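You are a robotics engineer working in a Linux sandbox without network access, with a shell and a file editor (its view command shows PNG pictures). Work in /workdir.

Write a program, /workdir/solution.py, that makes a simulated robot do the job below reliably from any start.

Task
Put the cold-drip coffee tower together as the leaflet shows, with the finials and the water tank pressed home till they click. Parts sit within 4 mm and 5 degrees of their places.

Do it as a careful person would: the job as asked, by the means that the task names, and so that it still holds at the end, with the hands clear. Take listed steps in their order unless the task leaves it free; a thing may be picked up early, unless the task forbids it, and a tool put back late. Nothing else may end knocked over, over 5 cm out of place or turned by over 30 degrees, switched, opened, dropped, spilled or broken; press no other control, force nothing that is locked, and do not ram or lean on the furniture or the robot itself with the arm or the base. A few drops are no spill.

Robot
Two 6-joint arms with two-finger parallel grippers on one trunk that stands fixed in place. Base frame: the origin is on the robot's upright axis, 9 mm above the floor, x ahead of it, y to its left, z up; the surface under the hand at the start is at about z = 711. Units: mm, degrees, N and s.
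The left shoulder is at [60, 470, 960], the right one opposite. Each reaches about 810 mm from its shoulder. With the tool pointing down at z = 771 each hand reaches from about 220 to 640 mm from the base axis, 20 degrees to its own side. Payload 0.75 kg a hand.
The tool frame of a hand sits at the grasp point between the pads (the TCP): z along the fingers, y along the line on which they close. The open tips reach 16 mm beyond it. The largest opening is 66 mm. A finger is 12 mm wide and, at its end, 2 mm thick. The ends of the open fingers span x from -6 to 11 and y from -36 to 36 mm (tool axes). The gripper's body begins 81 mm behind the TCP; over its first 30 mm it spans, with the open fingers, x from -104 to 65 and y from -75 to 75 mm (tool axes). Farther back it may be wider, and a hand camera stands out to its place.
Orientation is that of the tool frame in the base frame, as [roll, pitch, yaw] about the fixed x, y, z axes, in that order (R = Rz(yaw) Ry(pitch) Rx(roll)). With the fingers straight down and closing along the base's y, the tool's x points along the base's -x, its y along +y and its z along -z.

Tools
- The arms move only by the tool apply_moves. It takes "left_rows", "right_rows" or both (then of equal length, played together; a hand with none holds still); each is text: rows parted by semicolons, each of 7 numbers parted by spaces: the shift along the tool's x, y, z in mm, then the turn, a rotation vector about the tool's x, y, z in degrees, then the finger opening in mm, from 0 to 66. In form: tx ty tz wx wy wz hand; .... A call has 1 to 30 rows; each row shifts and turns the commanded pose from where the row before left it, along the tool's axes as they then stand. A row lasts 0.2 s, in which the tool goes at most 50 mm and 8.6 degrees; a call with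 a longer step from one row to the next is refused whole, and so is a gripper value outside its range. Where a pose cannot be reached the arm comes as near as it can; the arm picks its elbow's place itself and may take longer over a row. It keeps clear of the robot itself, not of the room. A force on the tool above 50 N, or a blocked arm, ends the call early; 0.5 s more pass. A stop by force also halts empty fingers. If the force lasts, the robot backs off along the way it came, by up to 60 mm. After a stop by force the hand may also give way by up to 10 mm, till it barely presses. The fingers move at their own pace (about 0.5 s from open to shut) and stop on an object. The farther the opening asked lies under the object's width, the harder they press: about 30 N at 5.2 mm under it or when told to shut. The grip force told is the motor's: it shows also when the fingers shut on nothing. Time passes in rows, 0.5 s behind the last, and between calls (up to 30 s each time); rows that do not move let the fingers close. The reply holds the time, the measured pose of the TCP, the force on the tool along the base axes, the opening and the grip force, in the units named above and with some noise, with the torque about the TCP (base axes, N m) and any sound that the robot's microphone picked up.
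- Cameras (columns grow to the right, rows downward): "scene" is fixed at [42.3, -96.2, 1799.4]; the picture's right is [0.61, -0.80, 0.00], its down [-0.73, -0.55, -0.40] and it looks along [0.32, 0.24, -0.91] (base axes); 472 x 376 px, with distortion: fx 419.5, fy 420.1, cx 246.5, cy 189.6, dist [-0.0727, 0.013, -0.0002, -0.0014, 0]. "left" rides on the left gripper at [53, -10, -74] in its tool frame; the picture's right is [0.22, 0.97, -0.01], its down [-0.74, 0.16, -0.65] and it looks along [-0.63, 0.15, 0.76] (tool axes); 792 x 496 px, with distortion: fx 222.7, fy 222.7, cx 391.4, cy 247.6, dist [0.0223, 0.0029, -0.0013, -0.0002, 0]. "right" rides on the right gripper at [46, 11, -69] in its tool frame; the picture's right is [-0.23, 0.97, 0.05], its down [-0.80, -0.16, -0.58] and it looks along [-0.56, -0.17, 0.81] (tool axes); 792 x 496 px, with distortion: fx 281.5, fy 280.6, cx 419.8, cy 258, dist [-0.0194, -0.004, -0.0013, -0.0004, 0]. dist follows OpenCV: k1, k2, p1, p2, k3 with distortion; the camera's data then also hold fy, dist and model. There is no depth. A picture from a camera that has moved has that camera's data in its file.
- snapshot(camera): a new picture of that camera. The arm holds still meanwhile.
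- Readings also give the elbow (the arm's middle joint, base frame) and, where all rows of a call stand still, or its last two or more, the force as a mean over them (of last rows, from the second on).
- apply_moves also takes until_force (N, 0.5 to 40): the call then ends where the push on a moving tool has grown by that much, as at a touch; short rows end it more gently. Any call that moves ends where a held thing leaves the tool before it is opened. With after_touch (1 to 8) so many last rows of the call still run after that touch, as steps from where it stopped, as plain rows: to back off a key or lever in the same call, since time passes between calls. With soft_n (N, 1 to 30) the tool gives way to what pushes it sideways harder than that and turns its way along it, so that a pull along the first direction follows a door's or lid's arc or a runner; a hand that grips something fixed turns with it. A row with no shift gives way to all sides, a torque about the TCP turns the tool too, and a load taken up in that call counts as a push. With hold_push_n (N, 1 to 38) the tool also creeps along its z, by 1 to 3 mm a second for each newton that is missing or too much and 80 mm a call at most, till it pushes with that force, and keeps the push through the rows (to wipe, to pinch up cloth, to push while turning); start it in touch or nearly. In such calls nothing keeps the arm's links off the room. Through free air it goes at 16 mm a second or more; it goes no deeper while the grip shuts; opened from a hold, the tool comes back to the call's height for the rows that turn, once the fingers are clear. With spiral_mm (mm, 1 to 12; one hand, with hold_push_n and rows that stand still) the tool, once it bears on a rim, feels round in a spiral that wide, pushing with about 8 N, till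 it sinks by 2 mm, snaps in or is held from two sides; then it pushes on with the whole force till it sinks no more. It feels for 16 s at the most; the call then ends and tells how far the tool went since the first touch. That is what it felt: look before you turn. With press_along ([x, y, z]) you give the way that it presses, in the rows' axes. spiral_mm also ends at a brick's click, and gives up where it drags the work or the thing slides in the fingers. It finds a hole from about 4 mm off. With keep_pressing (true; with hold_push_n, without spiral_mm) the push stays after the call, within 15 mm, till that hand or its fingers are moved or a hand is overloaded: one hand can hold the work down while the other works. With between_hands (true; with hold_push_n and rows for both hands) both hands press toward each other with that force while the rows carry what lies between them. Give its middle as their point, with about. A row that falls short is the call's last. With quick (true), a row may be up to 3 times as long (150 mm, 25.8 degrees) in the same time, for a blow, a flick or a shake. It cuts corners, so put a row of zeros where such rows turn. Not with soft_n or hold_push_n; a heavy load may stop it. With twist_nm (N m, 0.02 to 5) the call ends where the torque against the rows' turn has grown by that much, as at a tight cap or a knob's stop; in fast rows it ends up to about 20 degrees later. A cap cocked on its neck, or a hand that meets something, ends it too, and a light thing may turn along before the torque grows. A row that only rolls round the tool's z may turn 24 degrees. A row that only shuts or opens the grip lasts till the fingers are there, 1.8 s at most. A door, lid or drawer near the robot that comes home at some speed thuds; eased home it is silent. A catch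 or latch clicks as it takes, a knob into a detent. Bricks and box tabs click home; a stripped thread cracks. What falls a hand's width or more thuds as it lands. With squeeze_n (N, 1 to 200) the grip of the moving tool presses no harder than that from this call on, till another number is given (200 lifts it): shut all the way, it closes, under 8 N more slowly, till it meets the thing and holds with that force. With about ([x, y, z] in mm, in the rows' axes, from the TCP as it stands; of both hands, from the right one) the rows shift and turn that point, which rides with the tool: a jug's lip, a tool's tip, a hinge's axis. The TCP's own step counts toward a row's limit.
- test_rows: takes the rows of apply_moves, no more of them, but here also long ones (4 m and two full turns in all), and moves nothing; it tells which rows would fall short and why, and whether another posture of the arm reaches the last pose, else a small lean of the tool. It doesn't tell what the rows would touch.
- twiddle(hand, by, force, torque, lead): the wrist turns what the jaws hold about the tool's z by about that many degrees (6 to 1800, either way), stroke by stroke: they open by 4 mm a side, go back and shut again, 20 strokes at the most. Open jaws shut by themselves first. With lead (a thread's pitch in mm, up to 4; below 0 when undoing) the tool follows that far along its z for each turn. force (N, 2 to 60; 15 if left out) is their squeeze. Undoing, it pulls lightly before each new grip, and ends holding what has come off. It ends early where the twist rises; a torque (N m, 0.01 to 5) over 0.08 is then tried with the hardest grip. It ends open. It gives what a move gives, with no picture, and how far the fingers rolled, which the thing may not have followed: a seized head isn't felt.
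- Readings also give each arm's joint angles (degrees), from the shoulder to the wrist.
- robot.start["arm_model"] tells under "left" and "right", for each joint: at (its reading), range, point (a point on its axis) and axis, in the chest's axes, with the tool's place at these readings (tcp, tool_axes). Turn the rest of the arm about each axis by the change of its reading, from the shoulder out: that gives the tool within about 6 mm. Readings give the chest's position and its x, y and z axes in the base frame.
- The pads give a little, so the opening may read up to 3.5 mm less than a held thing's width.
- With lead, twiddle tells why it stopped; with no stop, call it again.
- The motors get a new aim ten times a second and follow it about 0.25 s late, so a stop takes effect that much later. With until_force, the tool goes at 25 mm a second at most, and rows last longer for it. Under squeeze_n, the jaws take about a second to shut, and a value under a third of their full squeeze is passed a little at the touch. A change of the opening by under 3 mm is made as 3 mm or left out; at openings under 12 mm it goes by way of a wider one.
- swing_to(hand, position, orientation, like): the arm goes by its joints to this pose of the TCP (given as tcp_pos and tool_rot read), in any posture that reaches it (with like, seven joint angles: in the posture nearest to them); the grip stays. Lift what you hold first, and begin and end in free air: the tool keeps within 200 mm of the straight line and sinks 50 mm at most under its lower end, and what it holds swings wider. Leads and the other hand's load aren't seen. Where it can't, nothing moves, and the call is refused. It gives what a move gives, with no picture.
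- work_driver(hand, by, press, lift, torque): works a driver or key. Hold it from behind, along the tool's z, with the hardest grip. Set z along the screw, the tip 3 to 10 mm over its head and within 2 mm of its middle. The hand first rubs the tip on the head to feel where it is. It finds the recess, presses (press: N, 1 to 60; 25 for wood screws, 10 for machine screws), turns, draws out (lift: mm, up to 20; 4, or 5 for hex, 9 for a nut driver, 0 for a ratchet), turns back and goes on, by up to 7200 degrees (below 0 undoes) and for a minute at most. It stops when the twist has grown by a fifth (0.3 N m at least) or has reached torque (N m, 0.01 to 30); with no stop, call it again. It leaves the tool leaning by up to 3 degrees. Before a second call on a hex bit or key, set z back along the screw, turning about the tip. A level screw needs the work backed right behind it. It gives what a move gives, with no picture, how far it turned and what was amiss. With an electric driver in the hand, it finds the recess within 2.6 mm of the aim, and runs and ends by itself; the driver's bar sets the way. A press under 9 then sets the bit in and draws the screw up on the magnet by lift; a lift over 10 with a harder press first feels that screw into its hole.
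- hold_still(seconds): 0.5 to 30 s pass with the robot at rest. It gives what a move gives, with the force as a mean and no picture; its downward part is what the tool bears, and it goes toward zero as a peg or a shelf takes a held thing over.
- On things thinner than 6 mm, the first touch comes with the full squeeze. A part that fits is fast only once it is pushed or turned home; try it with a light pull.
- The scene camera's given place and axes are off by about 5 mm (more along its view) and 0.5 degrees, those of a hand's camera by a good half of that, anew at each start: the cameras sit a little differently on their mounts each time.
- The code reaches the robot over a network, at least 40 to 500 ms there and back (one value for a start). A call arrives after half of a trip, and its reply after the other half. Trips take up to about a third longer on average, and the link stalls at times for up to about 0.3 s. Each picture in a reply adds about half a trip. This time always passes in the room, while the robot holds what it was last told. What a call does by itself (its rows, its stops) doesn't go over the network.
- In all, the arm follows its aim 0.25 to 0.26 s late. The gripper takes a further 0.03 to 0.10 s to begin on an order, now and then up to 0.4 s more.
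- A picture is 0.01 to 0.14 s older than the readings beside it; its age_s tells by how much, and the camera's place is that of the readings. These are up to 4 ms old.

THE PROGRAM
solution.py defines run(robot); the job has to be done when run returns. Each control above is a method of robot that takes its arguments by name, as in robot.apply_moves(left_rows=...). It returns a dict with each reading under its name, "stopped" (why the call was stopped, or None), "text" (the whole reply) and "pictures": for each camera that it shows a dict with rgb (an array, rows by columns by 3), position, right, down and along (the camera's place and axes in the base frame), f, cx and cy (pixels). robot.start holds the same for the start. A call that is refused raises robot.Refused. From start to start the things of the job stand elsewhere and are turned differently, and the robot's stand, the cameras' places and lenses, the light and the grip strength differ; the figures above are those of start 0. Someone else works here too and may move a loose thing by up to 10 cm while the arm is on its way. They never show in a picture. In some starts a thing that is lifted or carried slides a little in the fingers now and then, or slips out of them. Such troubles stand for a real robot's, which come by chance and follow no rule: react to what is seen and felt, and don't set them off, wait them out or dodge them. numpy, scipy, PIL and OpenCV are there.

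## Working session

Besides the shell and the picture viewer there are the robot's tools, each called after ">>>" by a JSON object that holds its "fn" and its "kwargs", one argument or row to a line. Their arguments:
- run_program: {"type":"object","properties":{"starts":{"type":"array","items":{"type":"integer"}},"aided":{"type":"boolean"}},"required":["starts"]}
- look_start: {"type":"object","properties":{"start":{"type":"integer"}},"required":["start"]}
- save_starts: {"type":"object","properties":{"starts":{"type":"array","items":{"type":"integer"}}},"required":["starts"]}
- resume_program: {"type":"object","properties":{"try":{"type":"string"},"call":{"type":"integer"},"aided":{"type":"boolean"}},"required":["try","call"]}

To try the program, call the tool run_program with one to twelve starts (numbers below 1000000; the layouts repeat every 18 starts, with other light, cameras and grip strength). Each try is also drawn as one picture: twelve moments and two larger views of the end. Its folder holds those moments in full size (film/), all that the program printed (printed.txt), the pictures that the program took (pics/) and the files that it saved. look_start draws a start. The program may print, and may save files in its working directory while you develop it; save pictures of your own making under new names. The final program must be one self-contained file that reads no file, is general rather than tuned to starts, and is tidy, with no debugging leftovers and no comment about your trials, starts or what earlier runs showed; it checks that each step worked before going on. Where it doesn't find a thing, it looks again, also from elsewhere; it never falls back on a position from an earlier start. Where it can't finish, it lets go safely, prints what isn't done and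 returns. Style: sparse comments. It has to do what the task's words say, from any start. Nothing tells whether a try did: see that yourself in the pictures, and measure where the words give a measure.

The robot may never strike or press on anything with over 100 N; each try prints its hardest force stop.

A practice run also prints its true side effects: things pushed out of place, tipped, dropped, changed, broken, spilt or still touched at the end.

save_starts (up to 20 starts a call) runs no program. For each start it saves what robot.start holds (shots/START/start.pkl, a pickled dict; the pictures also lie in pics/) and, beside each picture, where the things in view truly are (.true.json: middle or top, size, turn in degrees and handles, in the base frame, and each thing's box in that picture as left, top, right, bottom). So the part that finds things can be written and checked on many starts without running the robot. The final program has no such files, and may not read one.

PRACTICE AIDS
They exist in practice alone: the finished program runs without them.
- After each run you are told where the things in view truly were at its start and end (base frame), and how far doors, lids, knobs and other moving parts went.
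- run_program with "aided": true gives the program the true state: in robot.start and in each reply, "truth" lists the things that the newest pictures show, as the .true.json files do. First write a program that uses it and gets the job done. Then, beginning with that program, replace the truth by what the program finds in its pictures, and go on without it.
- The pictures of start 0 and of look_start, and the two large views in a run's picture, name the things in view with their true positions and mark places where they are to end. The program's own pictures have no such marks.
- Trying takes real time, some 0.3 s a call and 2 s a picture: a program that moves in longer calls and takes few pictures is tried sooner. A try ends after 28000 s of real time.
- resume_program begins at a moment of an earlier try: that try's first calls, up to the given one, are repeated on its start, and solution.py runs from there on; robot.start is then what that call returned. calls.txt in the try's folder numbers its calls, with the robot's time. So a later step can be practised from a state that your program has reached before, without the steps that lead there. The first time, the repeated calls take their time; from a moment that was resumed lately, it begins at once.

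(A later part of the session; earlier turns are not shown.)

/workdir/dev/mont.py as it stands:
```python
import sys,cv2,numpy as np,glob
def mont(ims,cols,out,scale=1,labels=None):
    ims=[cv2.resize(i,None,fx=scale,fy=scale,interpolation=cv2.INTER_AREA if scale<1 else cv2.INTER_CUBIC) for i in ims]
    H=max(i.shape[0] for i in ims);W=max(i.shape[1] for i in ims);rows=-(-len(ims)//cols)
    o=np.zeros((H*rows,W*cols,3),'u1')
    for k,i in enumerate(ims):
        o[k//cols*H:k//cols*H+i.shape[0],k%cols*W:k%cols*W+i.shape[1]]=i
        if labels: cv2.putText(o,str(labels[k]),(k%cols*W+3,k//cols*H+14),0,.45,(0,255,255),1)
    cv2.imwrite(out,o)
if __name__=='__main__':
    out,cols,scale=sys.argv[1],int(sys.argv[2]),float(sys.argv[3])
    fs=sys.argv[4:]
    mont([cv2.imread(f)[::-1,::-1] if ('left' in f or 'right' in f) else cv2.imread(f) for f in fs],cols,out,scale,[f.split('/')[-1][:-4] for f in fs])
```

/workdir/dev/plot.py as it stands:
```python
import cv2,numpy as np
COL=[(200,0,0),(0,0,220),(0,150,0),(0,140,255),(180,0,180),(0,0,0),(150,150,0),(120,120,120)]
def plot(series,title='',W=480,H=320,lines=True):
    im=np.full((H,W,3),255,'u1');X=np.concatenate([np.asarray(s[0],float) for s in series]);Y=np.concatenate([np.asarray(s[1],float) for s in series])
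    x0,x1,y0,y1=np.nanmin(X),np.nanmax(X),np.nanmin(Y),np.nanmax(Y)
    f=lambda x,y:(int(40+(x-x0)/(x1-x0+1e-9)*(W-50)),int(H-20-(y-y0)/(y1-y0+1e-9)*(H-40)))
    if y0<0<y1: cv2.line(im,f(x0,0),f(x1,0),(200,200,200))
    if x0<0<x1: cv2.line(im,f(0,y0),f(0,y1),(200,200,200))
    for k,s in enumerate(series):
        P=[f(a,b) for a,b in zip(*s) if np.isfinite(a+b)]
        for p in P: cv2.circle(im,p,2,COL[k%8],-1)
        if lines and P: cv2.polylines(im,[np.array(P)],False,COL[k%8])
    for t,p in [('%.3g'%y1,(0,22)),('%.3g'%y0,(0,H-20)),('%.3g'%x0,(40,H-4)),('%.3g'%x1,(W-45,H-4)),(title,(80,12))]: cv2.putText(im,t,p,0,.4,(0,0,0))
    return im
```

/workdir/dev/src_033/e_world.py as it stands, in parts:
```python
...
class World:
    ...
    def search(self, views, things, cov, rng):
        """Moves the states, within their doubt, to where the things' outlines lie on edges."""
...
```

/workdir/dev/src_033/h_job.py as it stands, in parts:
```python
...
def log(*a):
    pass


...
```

View /workdir/v/m.png

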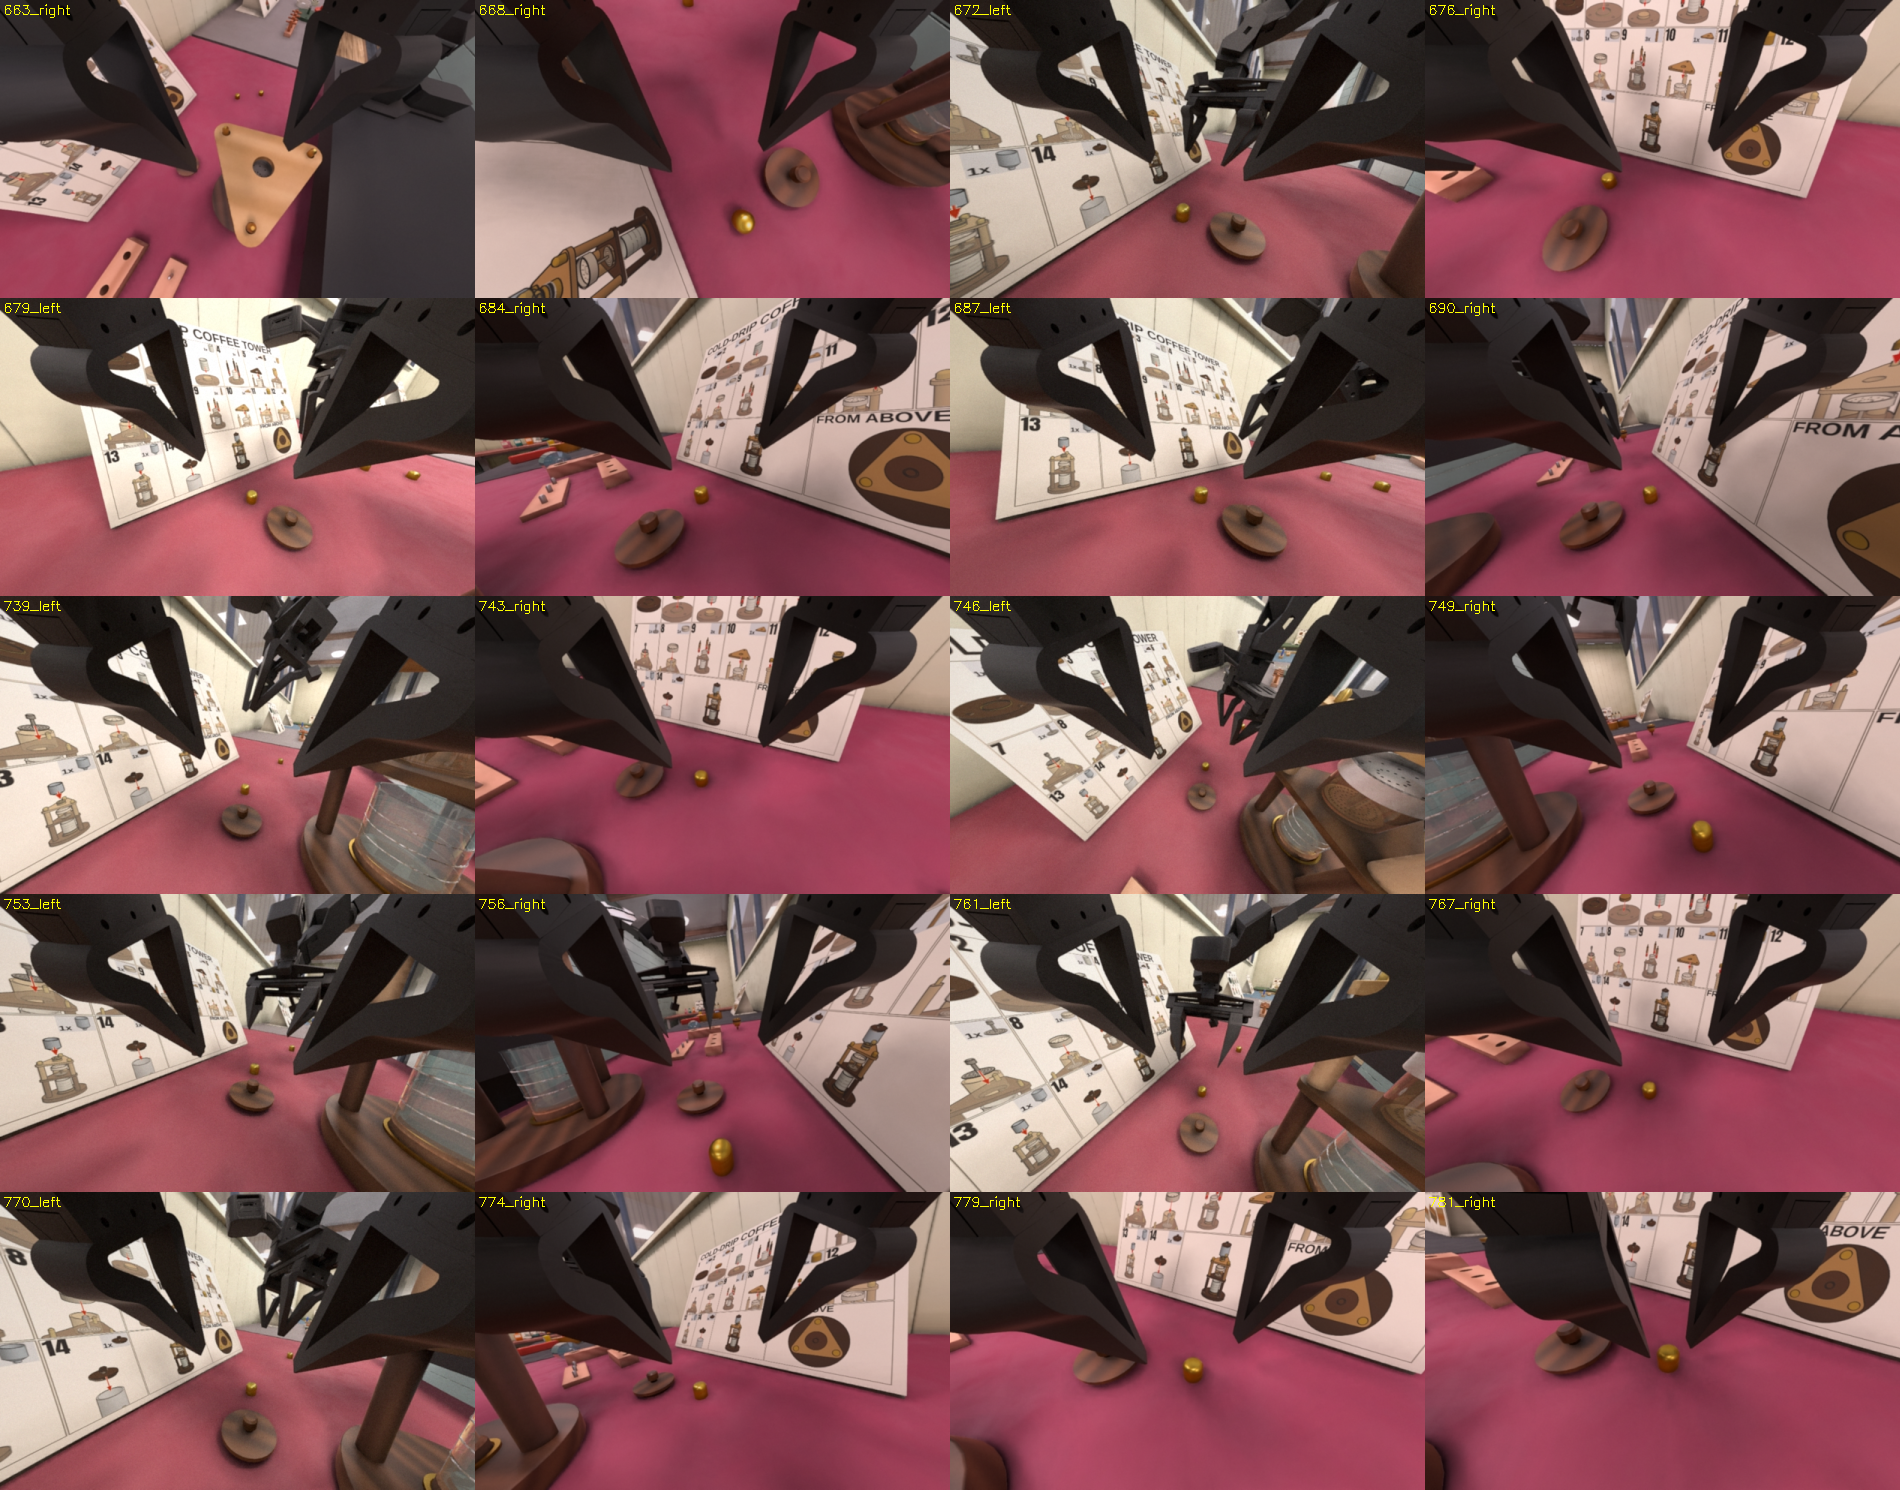

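```bash
cd /workdir && cp solution.py dev/final_034.py && cat dev/rec.py dev/e2.py && python3 dev/build.py dev/rec.py dev/e2.py; for s in 99 107 108 109 110 111 112 113 114; do echo -n "$s: "; awk '{if ($2-p>20) printf "%s@%d(+%d) ", $1,$2,$2-p; p=$2}' runs/034_start$s/calls.txt; echo; done
```

```text
import pickle, time
class Rec:
    """dev only: records calls and replies"""
    def __init__(s, robot):
        s.r=robot;s.start=robot.start;s.Refused=robot.Refused;s.f=open('rec.pkl','wb');s.n=s.tries=0;s.t0=time.time();s.keep('start',{},robot.start)
    def keep(s,name,k,r):
        r=dict(r);r['pictures']={c:{**p,'rgb':cv2.imencode('.png',np.asarray(p['rgb']),[cv2.IMWRITE_PNG_COMPRESSION,1])[1]} for c,p in r.get('pictures',{}).items()}
        pickle.dump((name,k,r),s.f);s.f.flush();s.last=r
    def __getattr__(s,name):
        def f(**k):
            s.tries+=1
            if s.tries>2200 or time.time()-s.t0>6000: raise SystemError('watchdog')
            r=getattr(s.r,name)(**k);s.n+=1;s.keep(name,k,r);return r
        return f

import traceback,glob
np.set_printoptions(precision=1,suppress=True,linewidth=200)
_L=None;_T=[0]
def log(*a):
    _T[0]=_R.last.get('time_s',_T[0]);print('%d/%d'%(_R.n,_T[0]),*a,file=_L,flush=True)
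def save(b,i):
    r=b.robot;b.robot=None
    for a in b.arms.values(): a.robot=None
    sh=[t.shape for t in b.world.things]
    st=dict(x=b.world.x,mean=b.world.mean,cov=b.world.cov,things=[{k:v for k,v in vars(t).items() if k not in('shape','grasp','seat','failed')}|{'seat':t.seat and t.built and (b.world.things.index(t.seat.host),*t.seat[1:])} for t in b.world.things],arms={h:dict(vars(a)) for h,a in b.arms.items()},region=b.region,mat=b.mat,n=r.n,i=i)
    pickle.dump(st,open('s%d.pkl'%i,'wb'));b.robot=r;log('saved',i)
    for a in b.arms.values(): a.robot=r
def load(robot,f):
    st=pickle.load(open(f,'rb'));b=Builder.__new__(Builder);b.robot=robot;b.arms={}
    for h,d in st['arms'].items(): a=b.arms[h]=Arm.__new__(Arm);a.clicks=0;vars(a).update(d);a.robot=robot
    w=b.world=World(b.arms);w.x,w.mean,w.cov=st['x'],st['mean'],st['cov']
    for d in st['things']: t=Thing(d['kind'],w.shape(d['kind']),d['index']);vars(t).update(d);w.things.append(t)
    for t in w.things: t.seat=t.seat and Seat(w.things[t.seat[0]],*t.seat[1:])
    b.rng=np.random.default_rng(1);b.base=w.things[0];b.region=st['region'];b.mat=st['mat'];b.sweeps=0;return b,st['i']
_obs=Rig.observe
def _observe(self,views,thing,tower=()):
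    w=self.world;prior=(w.mean.copy(),w.cov.copy());ok=None
    try: ok=_obs(self,views,thing,tower);return ok
    finally:
        _dump(self,views,thing,ok,tower,prior)
_exa=Rig.examine
def _examine(self,thing,views):
    ok=_exa(self,thing,views);_dump(self,views,thing,ok,(),None);return ok
Rig.examine=_examine
def _dump(self,views,thing,ok,tower,prior):
        w=self.world
        for v in views: w.aim(v)
        pickle.dump(dict(n=_R.n,ok=ok,views=[(v.side,v.n,v.pose,v.postures,v.slack) for v in views],x=w.x.copy(),things=[(t.kind,t.index,t.anchor,t.hand,t.built) for t in w.things],wanted=[w.things.index(thing)],tower=len(tower),prior=prior,mounts={h:a.mount for h,a in self.arms.items()}),_O);_O.flush()
Rig.observe=_observe
_look=Rig.look
def _lk(self,side):
    v=_look(self,side);v.n=_R.n;return v
Rig.look=_lk
_adv=Builder.advance;_S={'i':-1}
def _advance(self,kind):
    i=len(self.tower())-1
    if i!=_S['i']: _S['i']=i;save(self,i)
    _adv(self,kind)
Builder.advance=_advance
def run(robot):
    global _L,_R,_O
    cv2.setNumThreads(1)
    _R=robot=Rec(robot);_L=open('log.txt','w');_O=open('obs.pkl','wb')
    try:
        if robot.start.get('time_s',1)>0: b,first=load(robot,open('/workdir/dev/resume.txt').read().strip())
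        else: b=Builder(robot);b.survey()
        b.build()
    except Trouble as t: log('TROUBLE',t);print(_S['i'],t)
    except Exception: log(traceback.format_exc());print(_S['i'],'crash');return
    b.finish();import resource
    print(b.undone()[:2],'cpu %d mem %d'%(time.process_time(),resource.getrusage(0).ru_maxrss/1e3))
99: 80@124(+32) 
107: 79@128(+31) 639@954(+27) 
108: 80@129(+32) 
109: 79@148(+32) 
110: 79@146(+32) 
111: 80@121(+32) 
112: 79@131(+33) 
113: 80@118(+32) 
114: 80@122(+32) 
```

>>> {"fn": "run_program", "kwargs": {
  "starts": [107,109,112]
}}

```text
start 107: the program ran to its end; ended at 1307 s after 928 calls; force stops 0; side effects: none; picture: runs/035_start107/film.png
truly, at the start (base frame, mm): tower base middle [309.0, -83.0, 723.0], turned 126.0 degrees; cork coaster middle [330.0, -503.0, 717.0], turned 82.0 degrees; coffee beaker middle [254.0, 343.0, 745.0], turned -154.0 degrees; long tower post middle [483.0, 196.0, 791.0], turned -92.0 degrees; short tower post middle [390.0, 100.0, 773.0], turned -92.0 degrees; long tower post middle [481.0, 147.0, 791.0], turned -92.0 degrees; short tower post middle [391.0, 149.0, 773.0], turned -92.0 degrees; long tower post middle [480.0, 97.0, 791.0], turned -92.0 degrees; short tower post middle [393.0, 199.0, 773.0], turned -92.0 degrees; filter shelf middle [419.0, -275.0, 716.0], turned -71.0 degrees; valve shelf middle [263.0, -274.0, 716.0], turned 80.0 degrees; grounds cup middle [297.0, 218.0, 742.0], turned 113.0 degrees; steel sieve middle [326.0, 116.0, 732.0], turned -80.0 degrees; drip spreader middle [541.0, -434.0, 719.0], turned 127.0 degrees; drip valve middle [572.0, 339.0, 734.0], turned -77.0 degrees; tank lid middle [474.0, -101.0, 724.0], turned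 16.0 degrees
truly, at the end (base frame, mm): tower base middle [307.0, -81.0, 723.0], turned 127.0 degrees; cork coaster middle [307.0, -82.0, 738.0], turned 74.0 degrees; coffee beaker middle [306.0, -83.0, 778.0], turned -72.0 degrees; long tower post middle [300.0, -22.0, 789.0], turned -99.0 degrees; short tower post middle [361.0, -104.0, 894.0], turned -175.0 degrees; long tower post middle [259.0, -116.0, 789.0], turned 157.0 degrees; short tower post middle [259.0, -117.0, 894.0], turned 170.0 degrees; long tower post middle [361.0, -104.0, 789.0], turned -160.0 degrees; short tower post middle [300.0, -23.0, 894.0], turned -55.0 degrees; filter shelf middle [321.0, -87.0, 837.0], turned -114.0 degrees; valve shelf middle [306.0, -67.0, 930.0], turned 7.0 degrees; grounds cup middle [307.0, -81.0, 856.0], turned 150.0 degrees; drip spreader middle [308.0, -81.0, 889.0], turned -151.0 degrees; drip valve middle [308.0, -82.0, 933.0], turned -55.0 degrees; tank lid middle [308.0, -82.0, 1031.0], turned -23.0 degrees; brass finial middle [300.0, -23.0, 943.0], turned -137.0 degrees
[] cpu 128 mem 298

start 109: the program ran to its end; ended at 1590 s after 928 calls; force stops 0; side effects: none; picture: runs/035_start109/film.png
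truly, at the start (base frame, mm): tower base middle [411.0, 18.0, 732.0], turned -88.0 degrees; cork coaster middle [405.0, -382.0, 725.0], turned -139.0 degrees; coffee beaker middle [334.0, 333.0, 755.0], turned -111.0 degrees; long tower post middle [570.0, 255.0, 804.0], turned -101.0 degrees; short tower post middle [456.0, 185.0, 784.0], turned -82.0 degrees; long tower post middle [561.0, 203.0, 804.0], turned -101.0 degrees; short tower post middle [472.0, 220.0, 784.0], turned -101.0 degrees; long tower post middle [551.0, 152.0, 804.0], turned -101.0 degrees; short tower post middle [482.0, 271.0, 784.0], turned -101.0 degrees; filter shelf middle [404.0, -239.0, 724.0], turned -115.0 degrees; valve shelf middle [249.0, -175.0, 724.0], turned -87.0 degrees; grounds cup middle [264.0, 90.0, 752.0], turned 18.0 degrees; steel sieve middle [345.0, 177.0, 741.0], turned 21.0 degrees; drip spreader middle [523.0, -245.0, 728.0], turned 78.0 degrees; drip valve middle [319.0, 410.0, 743.0], turned -168.0 degrees; tank lid middle [282.0, -368.0, 733.0], turned 81.0 degrees
truly, at the end (base frame, mm): tower base middle [411.0, 17.0, 732.0], turned -88.0 degrees; cork coaster middle [411.0, 17.0, 747.0], turned 163.0 degrees; coffee beaker middle [411.0, 18.0, 789.0], turned 131.0 degrees; long tower post middle [378.0, 70.0, 802.0], turned -113.0 degrees; short tower post middle [473.0, 19.0, 912.0], turned -141.0 degrees; long tower post middle [382.0, -38.0, 802.0], turned -175.0 degrees; short tower post middle [382.0, -38.0, 912.0], turned 171.0 degrees; long tower post middle [473.0, 19.0, 802.0], turned -144.0 degrees; short tower post middle [378.0, 70.0, 912.0], turned 173.0 degrees; filter shelf middle [404.0, 3.0, 852.0], turned 152.0 degrees; valve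 shelf middle [405.0, 3.0, 950.0], turned 152.0 degrees; drip valve middle [412.0, 16.0, 953.0], turned 58.0 degrees; tank lid middle [412.0, 16.0, 1057.0], turned 12.0 degrees; brass finial middle [382.0, -38.0, 964.0], turned -86.0 degrees; brass finial middle [473.0, 19.0, 964.0], turned -45.0 degrees; brass finial middle [378.0, 70.0, 964.0], turned 20.0 degrees
[] cpu 129 mem 302

start 112: the program ran to its end; ended at 1568 s after 1029 calls; force stops 0; side effects: none; picture: runs/035_start112/film.png
truly, at the start (base frame, mm): tower base middle [401.0, 112.0, 741.0], turned 79.0 degrees; cork coaster middle [210.0, -237.0, 734.0], turned -117.0 degrees; coffee beaker middle [229.0, 483.0, 765.0], turned -19.0 degrees; long tower post middle [505.0, 374.0, 814.0], turned -95.0 degrees; short tower post middle [406.0, 277.0, 794.0], turned -95.0 degrees; long tower post middle [500.0, 321.0, 814.0], turned -95.0 degrees; short tower post middle [411.0, 345.0, 794.0], turned -112.0 degrees; long tower post middle [495.0, 268.0, 814.0], turned -95.0 degrees; short tower post middle [419.0, 395.0, 794.0], turned -101.0 degrees; filter shelf middle [257.0, -53.0, 733.0], turned -18.0 degrees; valve shelf middle [399.0, -98.0, 733.0], turned 37.0 degrees; grounds cup middle [331.0, 364.0, 762.0], turned 139.0 degrees; steel sieve middle [261.0, 175.0, 750.0], turned -15.0 degrees; drip spreader middle [381.0, -267.0, 737.0], turned -115.0 degrees; drip valve middle [456.0, 588.0, 753.0], turned 56.0 degrees; tank lid middle [638.0, -222.0, 742.0], turned -147.0 degrees
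truly, at the end (base frame, mm): tower base middle [401.0, 112.0, 741.0], turned 79.0 degrees; long tower post middle [340.0, 123.0, 812.0], turned -136.0 degrees; short tower post middle [422.0, 52.0, 923.0], turned -160.0 degrees; short tower post middle [443.0, 159.0, 923.0], turned 147.0 degrees; long tower post middle [422.0, 52.0, 812.0], turned 179.0 degrees; short tower post middle [340.0, 123.0, 923.0], turned 143.0 degrees; filter shelf middle [386.0, 115.0, 862.0], turned 79.0 degrees; valve shelf middle [387.0, 114.0, 962.0], turned 79.0 degrees; drip spreader middle [402.0, 112.0, 919.0], turned -4.0 degrees; drip valve middle [403.0, 111.0, 965.0], turned 75.0 degrees; tank lid middle [402.0, 111.0, 1070.0], turned -68.0 degrees; brass finial middle [340.0, 123.0, 977.0], turned -1.0 degrees; brass finial middle [422.0, 52.0, 977.0], turned -173.0 degrees; brass finial middle [443.0, 159.0, 977.0], turned 21.0 degrees; water tank middle [403.0, 111.0, 1019.0], turned 38.0 degrees; bird perch middle [329.0, -767.0, 771.0], turned -5.0 degrees
[] cpu 212 mem 287
```

```bash
cd /workdir && python3 dev/ev.py 035; grep -n -E "LOST|PUSH|TROUBLE|TAMP|stray|found|false" runs/035_*/log.txt | cut -c1-200; cat > solution.py <<'E'
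def run(robot):
    print(robot.start["text"])
    for c in ("left", "right", "scene"):
        robot.snapshot(camera=c)
E
```

```text
035_107 219 peck longx2 | 532 peck shortx2 | 821 peck valvex2 
035_109 336 LOST finial 
035_112 127 LOST beakerx5 
runs/035_start109/log.txt:243:336/586   LOST finial [ 644.5 -352.   727.5] None
runs/035_start109/log.txt:247:347/589   found finial [ 647.5 -352.1    8.3] [0. 0. 1.]
runs/035_start112/log.txt:47:127/179   LOST beaker [227.8 482.9 765. ] None
runs/035_start112/log.txt:51:138/200   found beaker [229.2 484.7  37.5] [-0. -0.  1.]
runs/035_start112/log.txt:59:143/230   LOST beaker [228.6 482.5 765.7] None
runs/035_start112/log.txt:63:153/232   found beaker [226.9 483.   37.5] [0. 0. 1.]
runs/035_start112/log.txt:67:156/232   LOST beaker [226.9 483.  765.8] None
runs/035_start112/log.txt:71:166/261   found beaker [227.3 482.6  37.4] [0. 0. 1.]
runs/035_start112/log.txt:79:171/288   LOST beaker [228.2 482.3 765.7] None
runs/035_start112/log.txt:83:181/290   found beaker [228.7 483.9  37.5] [ 0. -0.  1.]
runs/035_start112/log.txt:91:186/318   LOST beaker [228.6 482.4 765.8] None
runs/035_start112/log.txt:95:196/320   found beaker [228.8 484.2  37.5] [-0. -0.  1.]
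```

>>> {"fn": "resume_program", "kwargs": {
  "try": "034_start107",
  "call": 679
}}

```text
start 107: the program ran to its end; ended at 1012 s after 3 calls; force stops 2, the hardest at 66 N; side effects: none; picture: runs/036_start107/film.png
truly, at the start (base frame, mm): tower base middle [309.0, -83.0, 723.0], turned 126.0 degrees; cork coaster middle [330.0, -503.0, 717.0], turned 82.0 degrees; coffee beaker middle [254.0, 343.0, 745.0], turned -154.0 degrees; long tower post middle [483.0, 196.0, 791.0], turned -92.0 degrees; short tower post middle [390.0, 100.0, 773.0], turned -92.0 degrees; long tower post middle [481.0, 147.0, 791.0], turned -92.0 degrees; short tower post middle [391.0, 149.0, 773.0], turned -92.0 degrees; long tower post middle [480.0, 97.0, 791.0], turned -92.0 degrees; short tower post middle [393.0, 199.0, 773.0], turned -92.0 degrees; filter shelf middle [419.0, -275.0, 716.0], turned -71.0 degrees; valve shelf middle [263.0, -274.0, 716.0], turned 80.0 degrees; grounds cup middle [297.0, 218.0, 742.0], turned 113.0 degrees; steel sieve middle [326.0, 116.0, 732.0], turned -80.0 degrees; drip spreader middle [541.0, -434.0, 719.0], turned 127.0 degrees; drip valve middle [572.0, 339.0, 734.0], turned -77.0 degrees; tank lid middle [474.0, -101.0, 724.0], turned 16.0 degrees
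truly, at the end (base frame, mm): tower base middle [309.0, -82.0, 723.0], turned 126.0 degrees; cork coaster middle [310.0, -83.0, 738.0], turned 73.0 degrees; coffee beaker middle [310.0, -84.0, 778.0], turned -73.0 degrees; long tower post middle [303.0, -24.0, 789.0], turned -100.0 degrees; short tower post middle [363.0, -107.0, 894.0], turned -146.0 degrees; long tower post middle [261.0, -117.0, 789.0], turned 170.0 degrees; short tower post middle [261.0, -117.0, 894.0], turned 169.0 degrees; long tower post middle [363.0, -106.0, 789.0], turned -160.0 degrees; short tower post middle [303.0, -24.0, 894.0], turned -56.0 degrees; filter shelf middle [323.0, -89.0, 837.0], turned -114.0 degrees; valve shelf middle [307.0, -68.0, 930.0], turned 6.0 degrees; grounds cup middle [310.0, -82.0, 856.0], turned 147.0 degrees; drip spreader middle [310.0, -82.0, 889.0], turned -152.0 degrees; drip valve middle [572.0, 339.0, 734.0], turned -77.0 degrees; tank lid middle [467.0, -81.0, 724.0], turned 9.0 degrees; brass finial middle [491.0, -154.0, 719.0], turned -165.0 degrees
time_s: 1010.7
left_tcp_pos: [284.3, 470.1, 1099.1]
left_tool_rot: [-179.8, 15.0, 180.0]
left_force: [-1.3, 0.1, -1.1]
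left_torque: [0.0, -0.08, 0.04]
left_grip_width: 65.5
left_grip_force: 0.1
left_joint angles: [-0.2, -34.9, 0.0, 114.9, 0.2, 85.1, -0.2]
left_elbow: [-63.1, 470.2, 1240.0]
right_tcp_pos: [496.2, -133.3, 724.4]
right_tool_rot: [-177.2, 26.6, -145.7]
right_force: [2.5, 2.7, 5.2]
right_torque: [-0.07, 0.05, -0.04]
right_grip_width: 0.0
right_grip_force: 0.5
right_joint angles: [39.5, 46.6, 0.0, 90.5, -17.2, 17.4, 21.0]
right_elbow: [259.9, -304.8, 1122.8]
right joints allow a turn about the tool's z of: [150.0, -200.0]
chest position: [-0.0, -0.1, 960.2]
chest axes: [[1.0, 0.0001, 0.0001], [-0.0001, 1.0, 0.0], [-0.0001, 0.0, 1.0]]
stops so far: 2, the hardest at 66 N
stopped in row 3 (right hand): the force on the tool passed its limit at 66 N (the readings are from after the stop); the commanded pose is now the measured one
```

```bash
cd /workdir && cp dev/final_034.py solution.py; sed -n 40,125p runs/035_start112/log.txt | cut -c1-170 | grep -v inch; ls runs/036_start107/pics | tail -7; python3 dev/mont.py v/m.png 2 1 $(ls runs/036_start107/pics/*png | tail -3) $(ls runs/036_start107/film/* | tail -1)
```

```text
117/179     glide [ 0.4  0.3 -0.9 -0.1  0.2  0.2] [ 2.8  4.8 -2.7] 
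120/179   obs coaster 1.04 tower 1.08 
120/179   end [ 0.3  0.5  0.1 -0.8  0.9 -0. ]
120/179 saved 1
120/179 BEAKER left lean 20 up cost 1.8 skew 0
127/179     searched 0.48 0.49
127/179   obs beaker 0.48 tower 1.00 BAD
127/179   LOST beaker [227.8 482.9 765. ] None
128/200     glide [ 0.3  1.  -0.8  0.1 -0.4  0.3] [ 0.9 -0.2 -3.5] 
132/200    near
138/200   examined beaker 0:87/0.61 0:77/0.58 5:68/0.59 180:52/0.56 177:39/0.53 178:16/0.42 81:10/0.37 107:6/0.36
138/200   found beaker [229.2 484.7  37.5] [-0. -0.  1.]
138/200 BEAKER left lean 20 up cost 1.7 skew 0
141/200     searched 0.40 0.55
141/200   obs beaker 0.55 tower 1.00 
141/200    near
142/230     glide [-1.4 -0.1 -0.8 -0.1  0.3 -0.1] [-0.2  0.3  1.6] 
143/230     searched 0.48 0.48
143/230   obs beaker 0.48 tower 1.00 BAD
143/230   LOST beaker [228.6 482.5 765.7] None
144/232     glide [ 1.7  0.1 -0.5  0.1 -0.4  0. ] [ 0.   0.8 -2.8] 
147/232    near
153/232   examined beaker 1:82/0.60 0:77/0.58 180:47/0.53 180:38/0.50 175:31/0.49 180:17/0.41 0:13/0.38 177:13/0.40
153/232   found beaker [226.9 483.   37.5] [0. 0. 1.]
153/232 BEAKER left lean 20 up cost 1.7 skew 0
156/232     searched 0.45 0.45
156/232   obs beaker 0.45 tower 1.00 BAD
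156/232   LOST beaker [226.9 483.  765.8] None
157/261     glide [-0.3  0.1  1.1  0.  -0.4 -0.1] [-0.9 -0.5 -4. ] 
160/261    near cup 0.27/53
166/261   examined beaker 0:87/0.62 4:82/0.65 0:78/0.59 180:46/0.54 177:28/0.48 90:17/0.39 20:6/0.36 177:6/0.37
166/261   found beaker [227.3 482.6  37.4] [0. 0. 1.]
166/261 BEAKER left lean 20 up cost 1.8 skew 0
169/261     searched 0.52 0.52
169/261   obs beaker 0.52 tower 1.00 
169/261    near
170/288     glide [ 0.1  0.5  0.5  0.2 -0.   0.1] [0.2 0.7 2.4] 
171/288     searched 0.49 0.46
171/288   obs beaker 0.49 tower 1.00 BAD
171/288   LOST beaker [228.2 482.3 765.7] None
172/290     glide [ 0.2 -0.   0.3  0.1 -0.2 -0.1] [ 0.2  1.  -3.3] 
175/290    near
181/290   examined beaker 0:96/0.64 4:84/0.65 180:62/0.60 180:58/0.58 177:43/0.52 172:17/0.43 109:12/0.38 180:10/0.38
181/290   found beaker [228.7 483.9  37.5] [ 0. -0.  1.]
181/290 BEAKER left lean 20 up cost 1.7 skew 0
184/290     searched 0.51 0.53
184/290   obs beaker 0.51 tower 1.00 
184/290    near
185/318     glide [-1.2  0.4  0.5  0.1  0.1  0. ] [0.6 1.  1.5] 
186/318     searched 0.49 0.50
186/318   obs beaker 0.49 tower 1.00 BAD
186/318   LOST beaker [228.6 482.4 765.8] None
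187/320     glide [ 1.1 -0.1  0.2  0.  -0.1 -0.1] [-1.  -0.1 -3.8] 
190/320    near
196/320   examined beaker 0:72/0.57 3:65/0.58 0:57/0.51 180:53/0.56 177:28/0.47 12:21/0.42 179:21/0.45 180:17/0.41
196/320   found beaker [228.8 484.2  37.5] [-0. -0.  1.]
196/320 BEAKER left lean 20 up cost 1.7 skew 0
199/320     searched 0.34 0.52
199/320   obs beaker 0.52 tower 1.00 
199/320    near
200/348     glide [ 1.   0.2 -0.7  0.2  0.3 -0.4] [0.1 0.3 0.9] 
201/348     searched 0.52 0.51
201/348   obs beaker 0.52 tower 1.00 
201/348    near
202/351     glide [1.4 0.1 0.9 0.2 0.1 0. ] [ 0.4 -0.6  2.8] 
207/357   grip 55.9 of 56.6 [-0.3 -0.  -1.1 -0.2 -0.1  0.3]
208/359     glide [-0.2  0.7 -0.5  0.1 -0.3 -0. ] [-0.1 -0.5 -4.1] 
209/359     searched 0.53 0.51
209/359   obs beaker 0.53 tower 1.00 
209/359   in hand [ 0.5  0.2  0.1 -0.1  0.9  0.3]
209/359   to seat
215/359     searched 0.68 0.68
215/359   obs beaker 0.68 tower 0.98 
215/359   in hand [ 0.4  0.4  0.  -0.   0.7  0.3]
216/372     glide [-0.2 -0.8 -0.6  0.2  0.  -0.1] [ 0.6 -0.7  0. ] 
218/372     searched 0.66 0.65
218/372   obs beaker 0.66 tower 0.85 
218/372   in hand [ 0.4  0.4  0.1 -0.   0.8  0.3]
221/377   at 0 [ 0.5  0.8  0.   0.1 -0.1 -0.4]
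735_left.json
735_left.png
736_right.json
736_right.png
737_scene.json
737_scene.png
```

View /workdir/v/m.png

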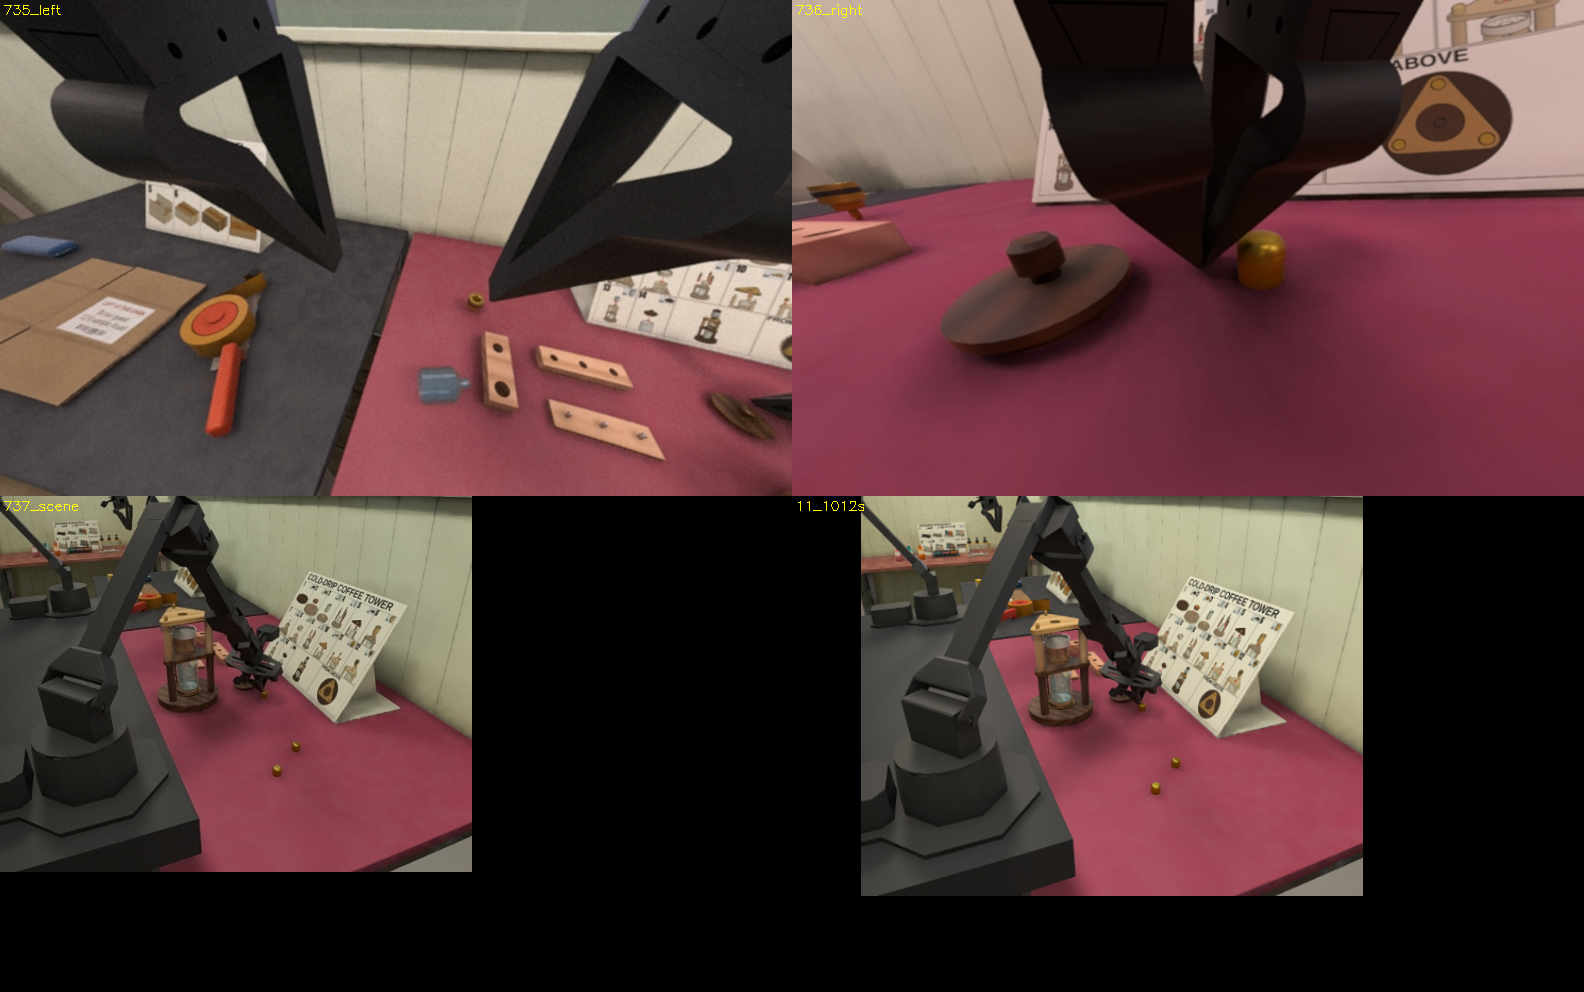

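```bash
cd /workdir && cat dev/ts.py; cat dev/lib.py | head -70; python3 - <<'E'
import glob,re,collections,numpy as np
by=collections.defaultdict(list)
for f in sorted(glob.glob('runs/03[0-5]_*/log.txt')):
    per=collections.defaultdict(list)
    for l in open(f):
        m=re.search(r'obs ([a-z ]+) ([0-9.]+) tower',l)
        if m: per[m[1]].append(float(m[2]))
    for k,v in per.items(): by[k].append((min(v),round(float(np.median(v)),2),f[5:-8].replace('_start','_')))
for k,v in by.items(): print(k,len(v),'med %.2f'%np.median([e[1] for e in v]),sorted(v)[:8])
E
cd runs/035_start112/pics; python3 /workdir/dev/mont.py /workdir/v/m.png 2 1 $(ls | grep png | sort -n | awk -F_ '$1>144' | head -4)
```

```text
"""survey regression on recorded tries"""
from lib import *
runs=[f.split('/')[-2].replace('_start','_') for f in sorted(glob.glob('/workdir/runs/*/s0.pkl'))]
runs=[r for r in runs if int(r[:3])>=21];seen=set();runs=[r for r in runs[::-1] if not (r[4:] in seen or seen.add(r[4:]))]
runs=runs[int(sys.argv[1])::2] if len(sys.argv[1])==1 else sys.argv[1:]
ALIKE=[('coaster','lid','spreader'),('filter shelf','valve shelf'),('beaker','cup')]
for d in runs:
    t0=time.time();old=loadstate(d+':0').world;R=loadrec('/workdir/runs/'+d.replace('_','_start'),False)
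    class Ro: start=R[0][2]
    b=Builder(Ro);w=b.world;V=snaps(w,R,1,78)[:24];b.take_in(V);out=[]
    for t in old.things:
        e=min([norm(w.middle(u)-old.middle(t)) for u in w.all(t.kind)]+[999])
        if e>6: out.append('%s %.0f'%(t.kind,e))
    ratio=[]
    for G in ALIKE:
        for t in [t for t in w.things if t.kind in G]:
            reg=w.middle(t)[:2,None]+np.array([-15,15]);w.things.remove(t);claim_all(w,V,0)
            L={k:max(likeness(w,k,p,V) for p in candidates(w,k,ways_to_rest(w,k,False)[0][0],V,reg,b.rng)[:2]) for k in G};w.things.append(t)
            ratio+=[(L[k]/L[t.kind],t.kind+'~'+k) for k in G if k!=t.kind]
    print(d,'%.0fs'%(time.time()-t0),np.array([w.casts[s][0] for s in HANDS]),b.missing(),out,*['%.2f %s'%r for r in sorted(ratio)[::-1][:3]],flush=True)
import sys,glob,pickle,json,time,collections
sys.path.insert(0,'/workdir/dev')
for _f in sorted(glob.glob('/workdir/src/*.py')): exec(compile(open(_f).read(),_f,'exec'))
from mont import mont
from plot import plot
np.set_printoptions(precision=2,suppress=True,linewidth=200)
NAME={'tower base':'base','cork coaster':'coaster','coffee beaker':'beaker','long tower post':'long post','short tower post':'short post','filter shelf':'filter shelf','valve shelf':'valve shelf','grounds cup':'cup','steel sieve':'sieve','drip spreader':'spreader','drip valve':'valve','tank lid':'lid','brass finial':'finial','water tank':'tank'}
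SC=dict(zip([0,1,2,3,4,5,6,7,8,9,10,11,13,14,15,16,17],np.array([1.034, 0.968, 0.979, 0.983, 0.982, 1.041, 1.034, 1.011, 0.964, 0.914, 0.934, 0.923, 1.032, 0.998, 0.929, 1.043, 0.918])*170/164))
def vcrop(v,at,half,n=380,axes=None):
    at=np.array(at,float);z=unit(at-v.pose[:3,3]);x=unit(np.cross(z,UP));y=np.cross(z,x)
    if axes is not None: x,y=axes
    g=np.linspace(-half,half,n);uv=v.project(at+g[None,:,None]*x+g[:,None,None]*y).astype('f4')
    im=cv2.remap(np.ascontiguousarray(v.rgb[...,::-1]),uv,None,cv2.INTER_CUBIC)
    e=v.pose[:3,3].copy();nn=np.cross(x,y)
    def to(P):
        d=P-e;Q=e+d*(((at-e)@nn)/(d@nn))[:,None]-at;return (np.c_[Q@x,Q@y]/half+1)*(n-1)/2
    return im,to
def dots(im,uv,col,r=1):
    for p in uv:
        if np.abs(p).max()<1e4: cv2.circle(im,(int(p[0]*16),int(p[1]*16)),int(r*16),col,-1,cv2.LINE_AA,4)
def loadrec(d,pics=True):
    out=[]
    with open(d+'/rec.pkl','rb') as f:
        while 1:
            try: n,k,r=pickle.load(f)
            except Exception: return out
            if pics:
                for p in r['pictures'].values(): p['rgb']=cv2.imdecode(p['rgb'],1)
            out.append((n,k,r))
def loadworld(d,upto=None):
    R=loadrec(d)
    class Ro: start=R[0][2]
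    w=World({h:Arm(Ro,h) for h in HANDS});V=[]
    for n,k,r in R[:upto]:
        if 'left_force' in r:
            for a in w.arms.values(): a.read(r)
        elif k.get('camera') in HANDS: V.append(w.view(k['camera'],r['pictures'][k['camera']]))
    return w,V,R[0][2].get('truth')
def truepose(t,sc):
    n=NAME[t['name']];T=frame(rot_z(t['yaw']*DEG),t['centre'])@frame(None,[0,-15.5*sc*('shelf' in n),-SHAPES[n].height*sc/2]);return n,T
def draw(w,v,things=None,z=1):
    o=Outline(w,v,things or w.things,3);im=cv2.resize(v.rgb[...,::-1],None,fx=z,fy=z,interpolation=cv2.INTER_CUBIC);dots(im,(o.uv+.5)*z-.5,(0,255,0),.7);return im[::-1,::-1].copy()
def loadobs(d):
    out=[]
    with open(d+'/obs.pkl','rb') as f:
        while 1:
            try: out.append(pickle.load(f))
            except Exception: return out
def rebuild(R,o):
    class Ro: start={**R[0][2],'pictures':{h:dict(right=[1,0,0],down=[0,1,0],along=[0,0,1],position=[0,0,0]) for h in HANDS}}
    w=World({h:Arm(Ro,h) for h in HANDS})
    for h in HANDS: w.arms[h].mount=o['mounts'][h]
    w.x=o['x'].copy();w.mean=w.x.copy();w.cov=np.eye(len(w.x))*1e-8
    for k,i,a,h,b in o['things']:
        t=Thing(k,w.shape(k),i);t.anchor,t.hand,t.built=a,h,b;w.things.append(t)
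    V=[]
    for side,n,pose,post,slack in o['views']:
        r=next(R[j][2] for j in range(n,-1,-1) if 'left_force' in R[j][2])
        for a in w.arms.values(): a.read(r)
        p=dict(R[n][2]['pictures'][side]);p['rgb']=cv2.imdecode(p['rgb'],1);v=w.view(side,p);v.slack=slack;w.aim(v);V.append(v)
    return w,V,[w.things[i] for i in o['wanted']]
def loadstate(s):
    st=pickle.load(open('/workdir/runs/'+s.split(':')[0].replace('_','_start')+'/s%s.pkl'%(s+':0').split(':')[1],'rb'));b=Builder.__new__(Builder);b.robot=None;b.arms={}
    for h,d in st['arms'].items(): a=b.arms[h]=Arm.__new__(Arm);a.clicks=0;vars(a).update(d)
    w=b.world=World(b.arms);w.x,w.mean,w.cov=st['x'],st['mean'],st['cov']
    for d in st['things']: t=Thing(d['kind'],w.shape(d['kind']),d['index']);vars(t).update(d);w.things.append(t)
    b.rng=np.random.default_rng(1);b.base=w.things[0];b.region=st['region'];b.mat=st['mat'];b.sweeps=0;return b
def at(s):
    """at('026_37:954') -> builder with the world of that observation, its views, the wanted thing, the record"""
    d,n=s.split(':');D='/workdir/runs/'+d.replace('_','_start');R=loadrec(D,False);o=min(loadobs(D)[::-1],key=lambda o:abs(o['n']-int(n)))
coaster 34 med 1.23 [(0.04, 1.25, '033_101'), (0.06, 1.21, '031_72'), (0.07, 1.34, '031_83'), (0.73, 0.97, '035_112'), (0.84, 1.32, '032_82'), (0.87, 0.97, '033_93'), (0.87, 1.05, '033_91'), (0.87, 1.06, '033_87')]
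beaker 34 med 0.88 [(0.06, 0.72, '031_78'), (0.45, 0.59, '035_112'), (0.55, 0.77, '032_86'), (0.64, 0.8, '032_77'), (0.64, 0.87, '032_85'), (0.66, 0.73, '031_76'), (0.67, 0.82, '035_107'), (0.67, 0.86, '033_101')]
long post 33 med 1.07 [(0.68, 1.04, '033_103'), (0.74, 1.05, '035_107'), (0.82, 0.95, '033_95'), (0.82, 0.98, '031_70'), (0.83, 1.07, '032_90'), (0.84, 0.99, '035_112'), (0.85, 1.0, '032_77'), (0.85, 1.06, '033_93')]
filter shelf 33 med 1.11 [(0.06, 1.09, '032_90'), (0.81, 1.04, '032_85'), (0.86, 1.05, '031_71'), (0.89, 0.98, '031_70'), (0.92, 0.98, '035_112'), (0.92, 1.17, '033_105'), (0.93, 1.03, '033_98'), (0.97, 1.02, '033_93')]
cup 33 med 1.12 [(0.08, 1.12, '032_88'), (0.76, 0.9, '033_93'), (0.81, 0.88, '035_112'), (0.82, 1.09, '032_77'), (0.83, 0.98, '035_107'), (0.84, 0.95, '033_87'), (0.85, 1.15, '032_92'), (0.86, 1.04, '032_73')]
sieve 33 med 0.98 [(0.75, 0.82, '035_112'), (0.8, 0.91, '032_85'), (0.81, 1.02, '031_70'), (0.82, 0.96, '032_73'), (0.83, 0.92, '033_95'), (0.84, 1.0, '031_76'), (0.86, 0.93, '032_96'), (0.86, 0.97, '032_90')]
spreader 33 med 1.19 [(0.01, 1.22, '033_87'), (0.11, 0.94, '031_70'), (0.72, 0.81, '032_77'), (0.73, 0.85, '035_112'), (0.76, 0.82, '033_95'), (0.8, 1.1, '032_73'), (0.81, 0.99, '031_76'), (0.86, 1.03, '033_94')]
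short post 32 med 1.08 [(0.76, 1.07, '033_87'), (0.77, 1.04, '032_75'), (0.78, 0.95, '035_112'), (0.78, 1.05, '032_81'), (0.8, 1.06, '031_78'), (0.83, 1.09, '032_88'), (0.84, 1.06, '033_93'), (0.85, 1.06, '032_73')]
valve shelf 32 med 1.21 [(0.88, 1.19, '032_85'), (0.88, 1.28, '032_79'), (0.9, 1.13, '031_72'), (0.9, 1.15, '032_96'), (0.9, 1.15, '033_101'), (0.92, 1.05, '033_103'), (0.94, 1.02, '032_77'), (0.98, 1.21, '031_76')]
finial 32 med 1.10 [(0.06, 1.1, '031_76'), (0.08, 1.19, '032_86'), (0.1, 0.99, '032_96'), (0.14, 1.21, '033_94'), (0.51, 1.17, '032_73'), (0.53, 1.16, '032_77'), (0.54, 1.1, '033_93'), (0.55, 1.12, '032_85')]
valve 32 med 1.12 [(0.01, 1.17, '032_81'), (0.78, 0.9, '033_93'), (0.8, 1.02, '032_96'), (0.8, 1.07, '031_76'), (0.81, 1.08, '032_75'), (0.83, 1.0, '033_105'), (0.87, 1.1, '033_89'), (0.89, 0.96, '032_73')]
tank 32 med 1.04 [(0.55, 0.95, '035_112'), (0.67, 1.08, '032_96'), (0.68, 0.88, '033_93'), (0.7, 0.91, '031_83'), (0.72, 1.13, '033_101'), (0.75, 0.9, '032_90'), (0.79, 0.95, '032_77'), (0.8, 0.94, '033_100')]
lid 32 med 0.77 [(0.03, 0.82, '031_78'), (0.45, 0.62, '031_76'), (0.57, 0.66, '035_107'), (0.59, 0.68, '033_89'), (0.59, 0.7, '033_94'), (0.59, 0.77, '032_73'), (0.61, 0.67, '032_92'), (0.61, 0.75, '035_112')]
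```

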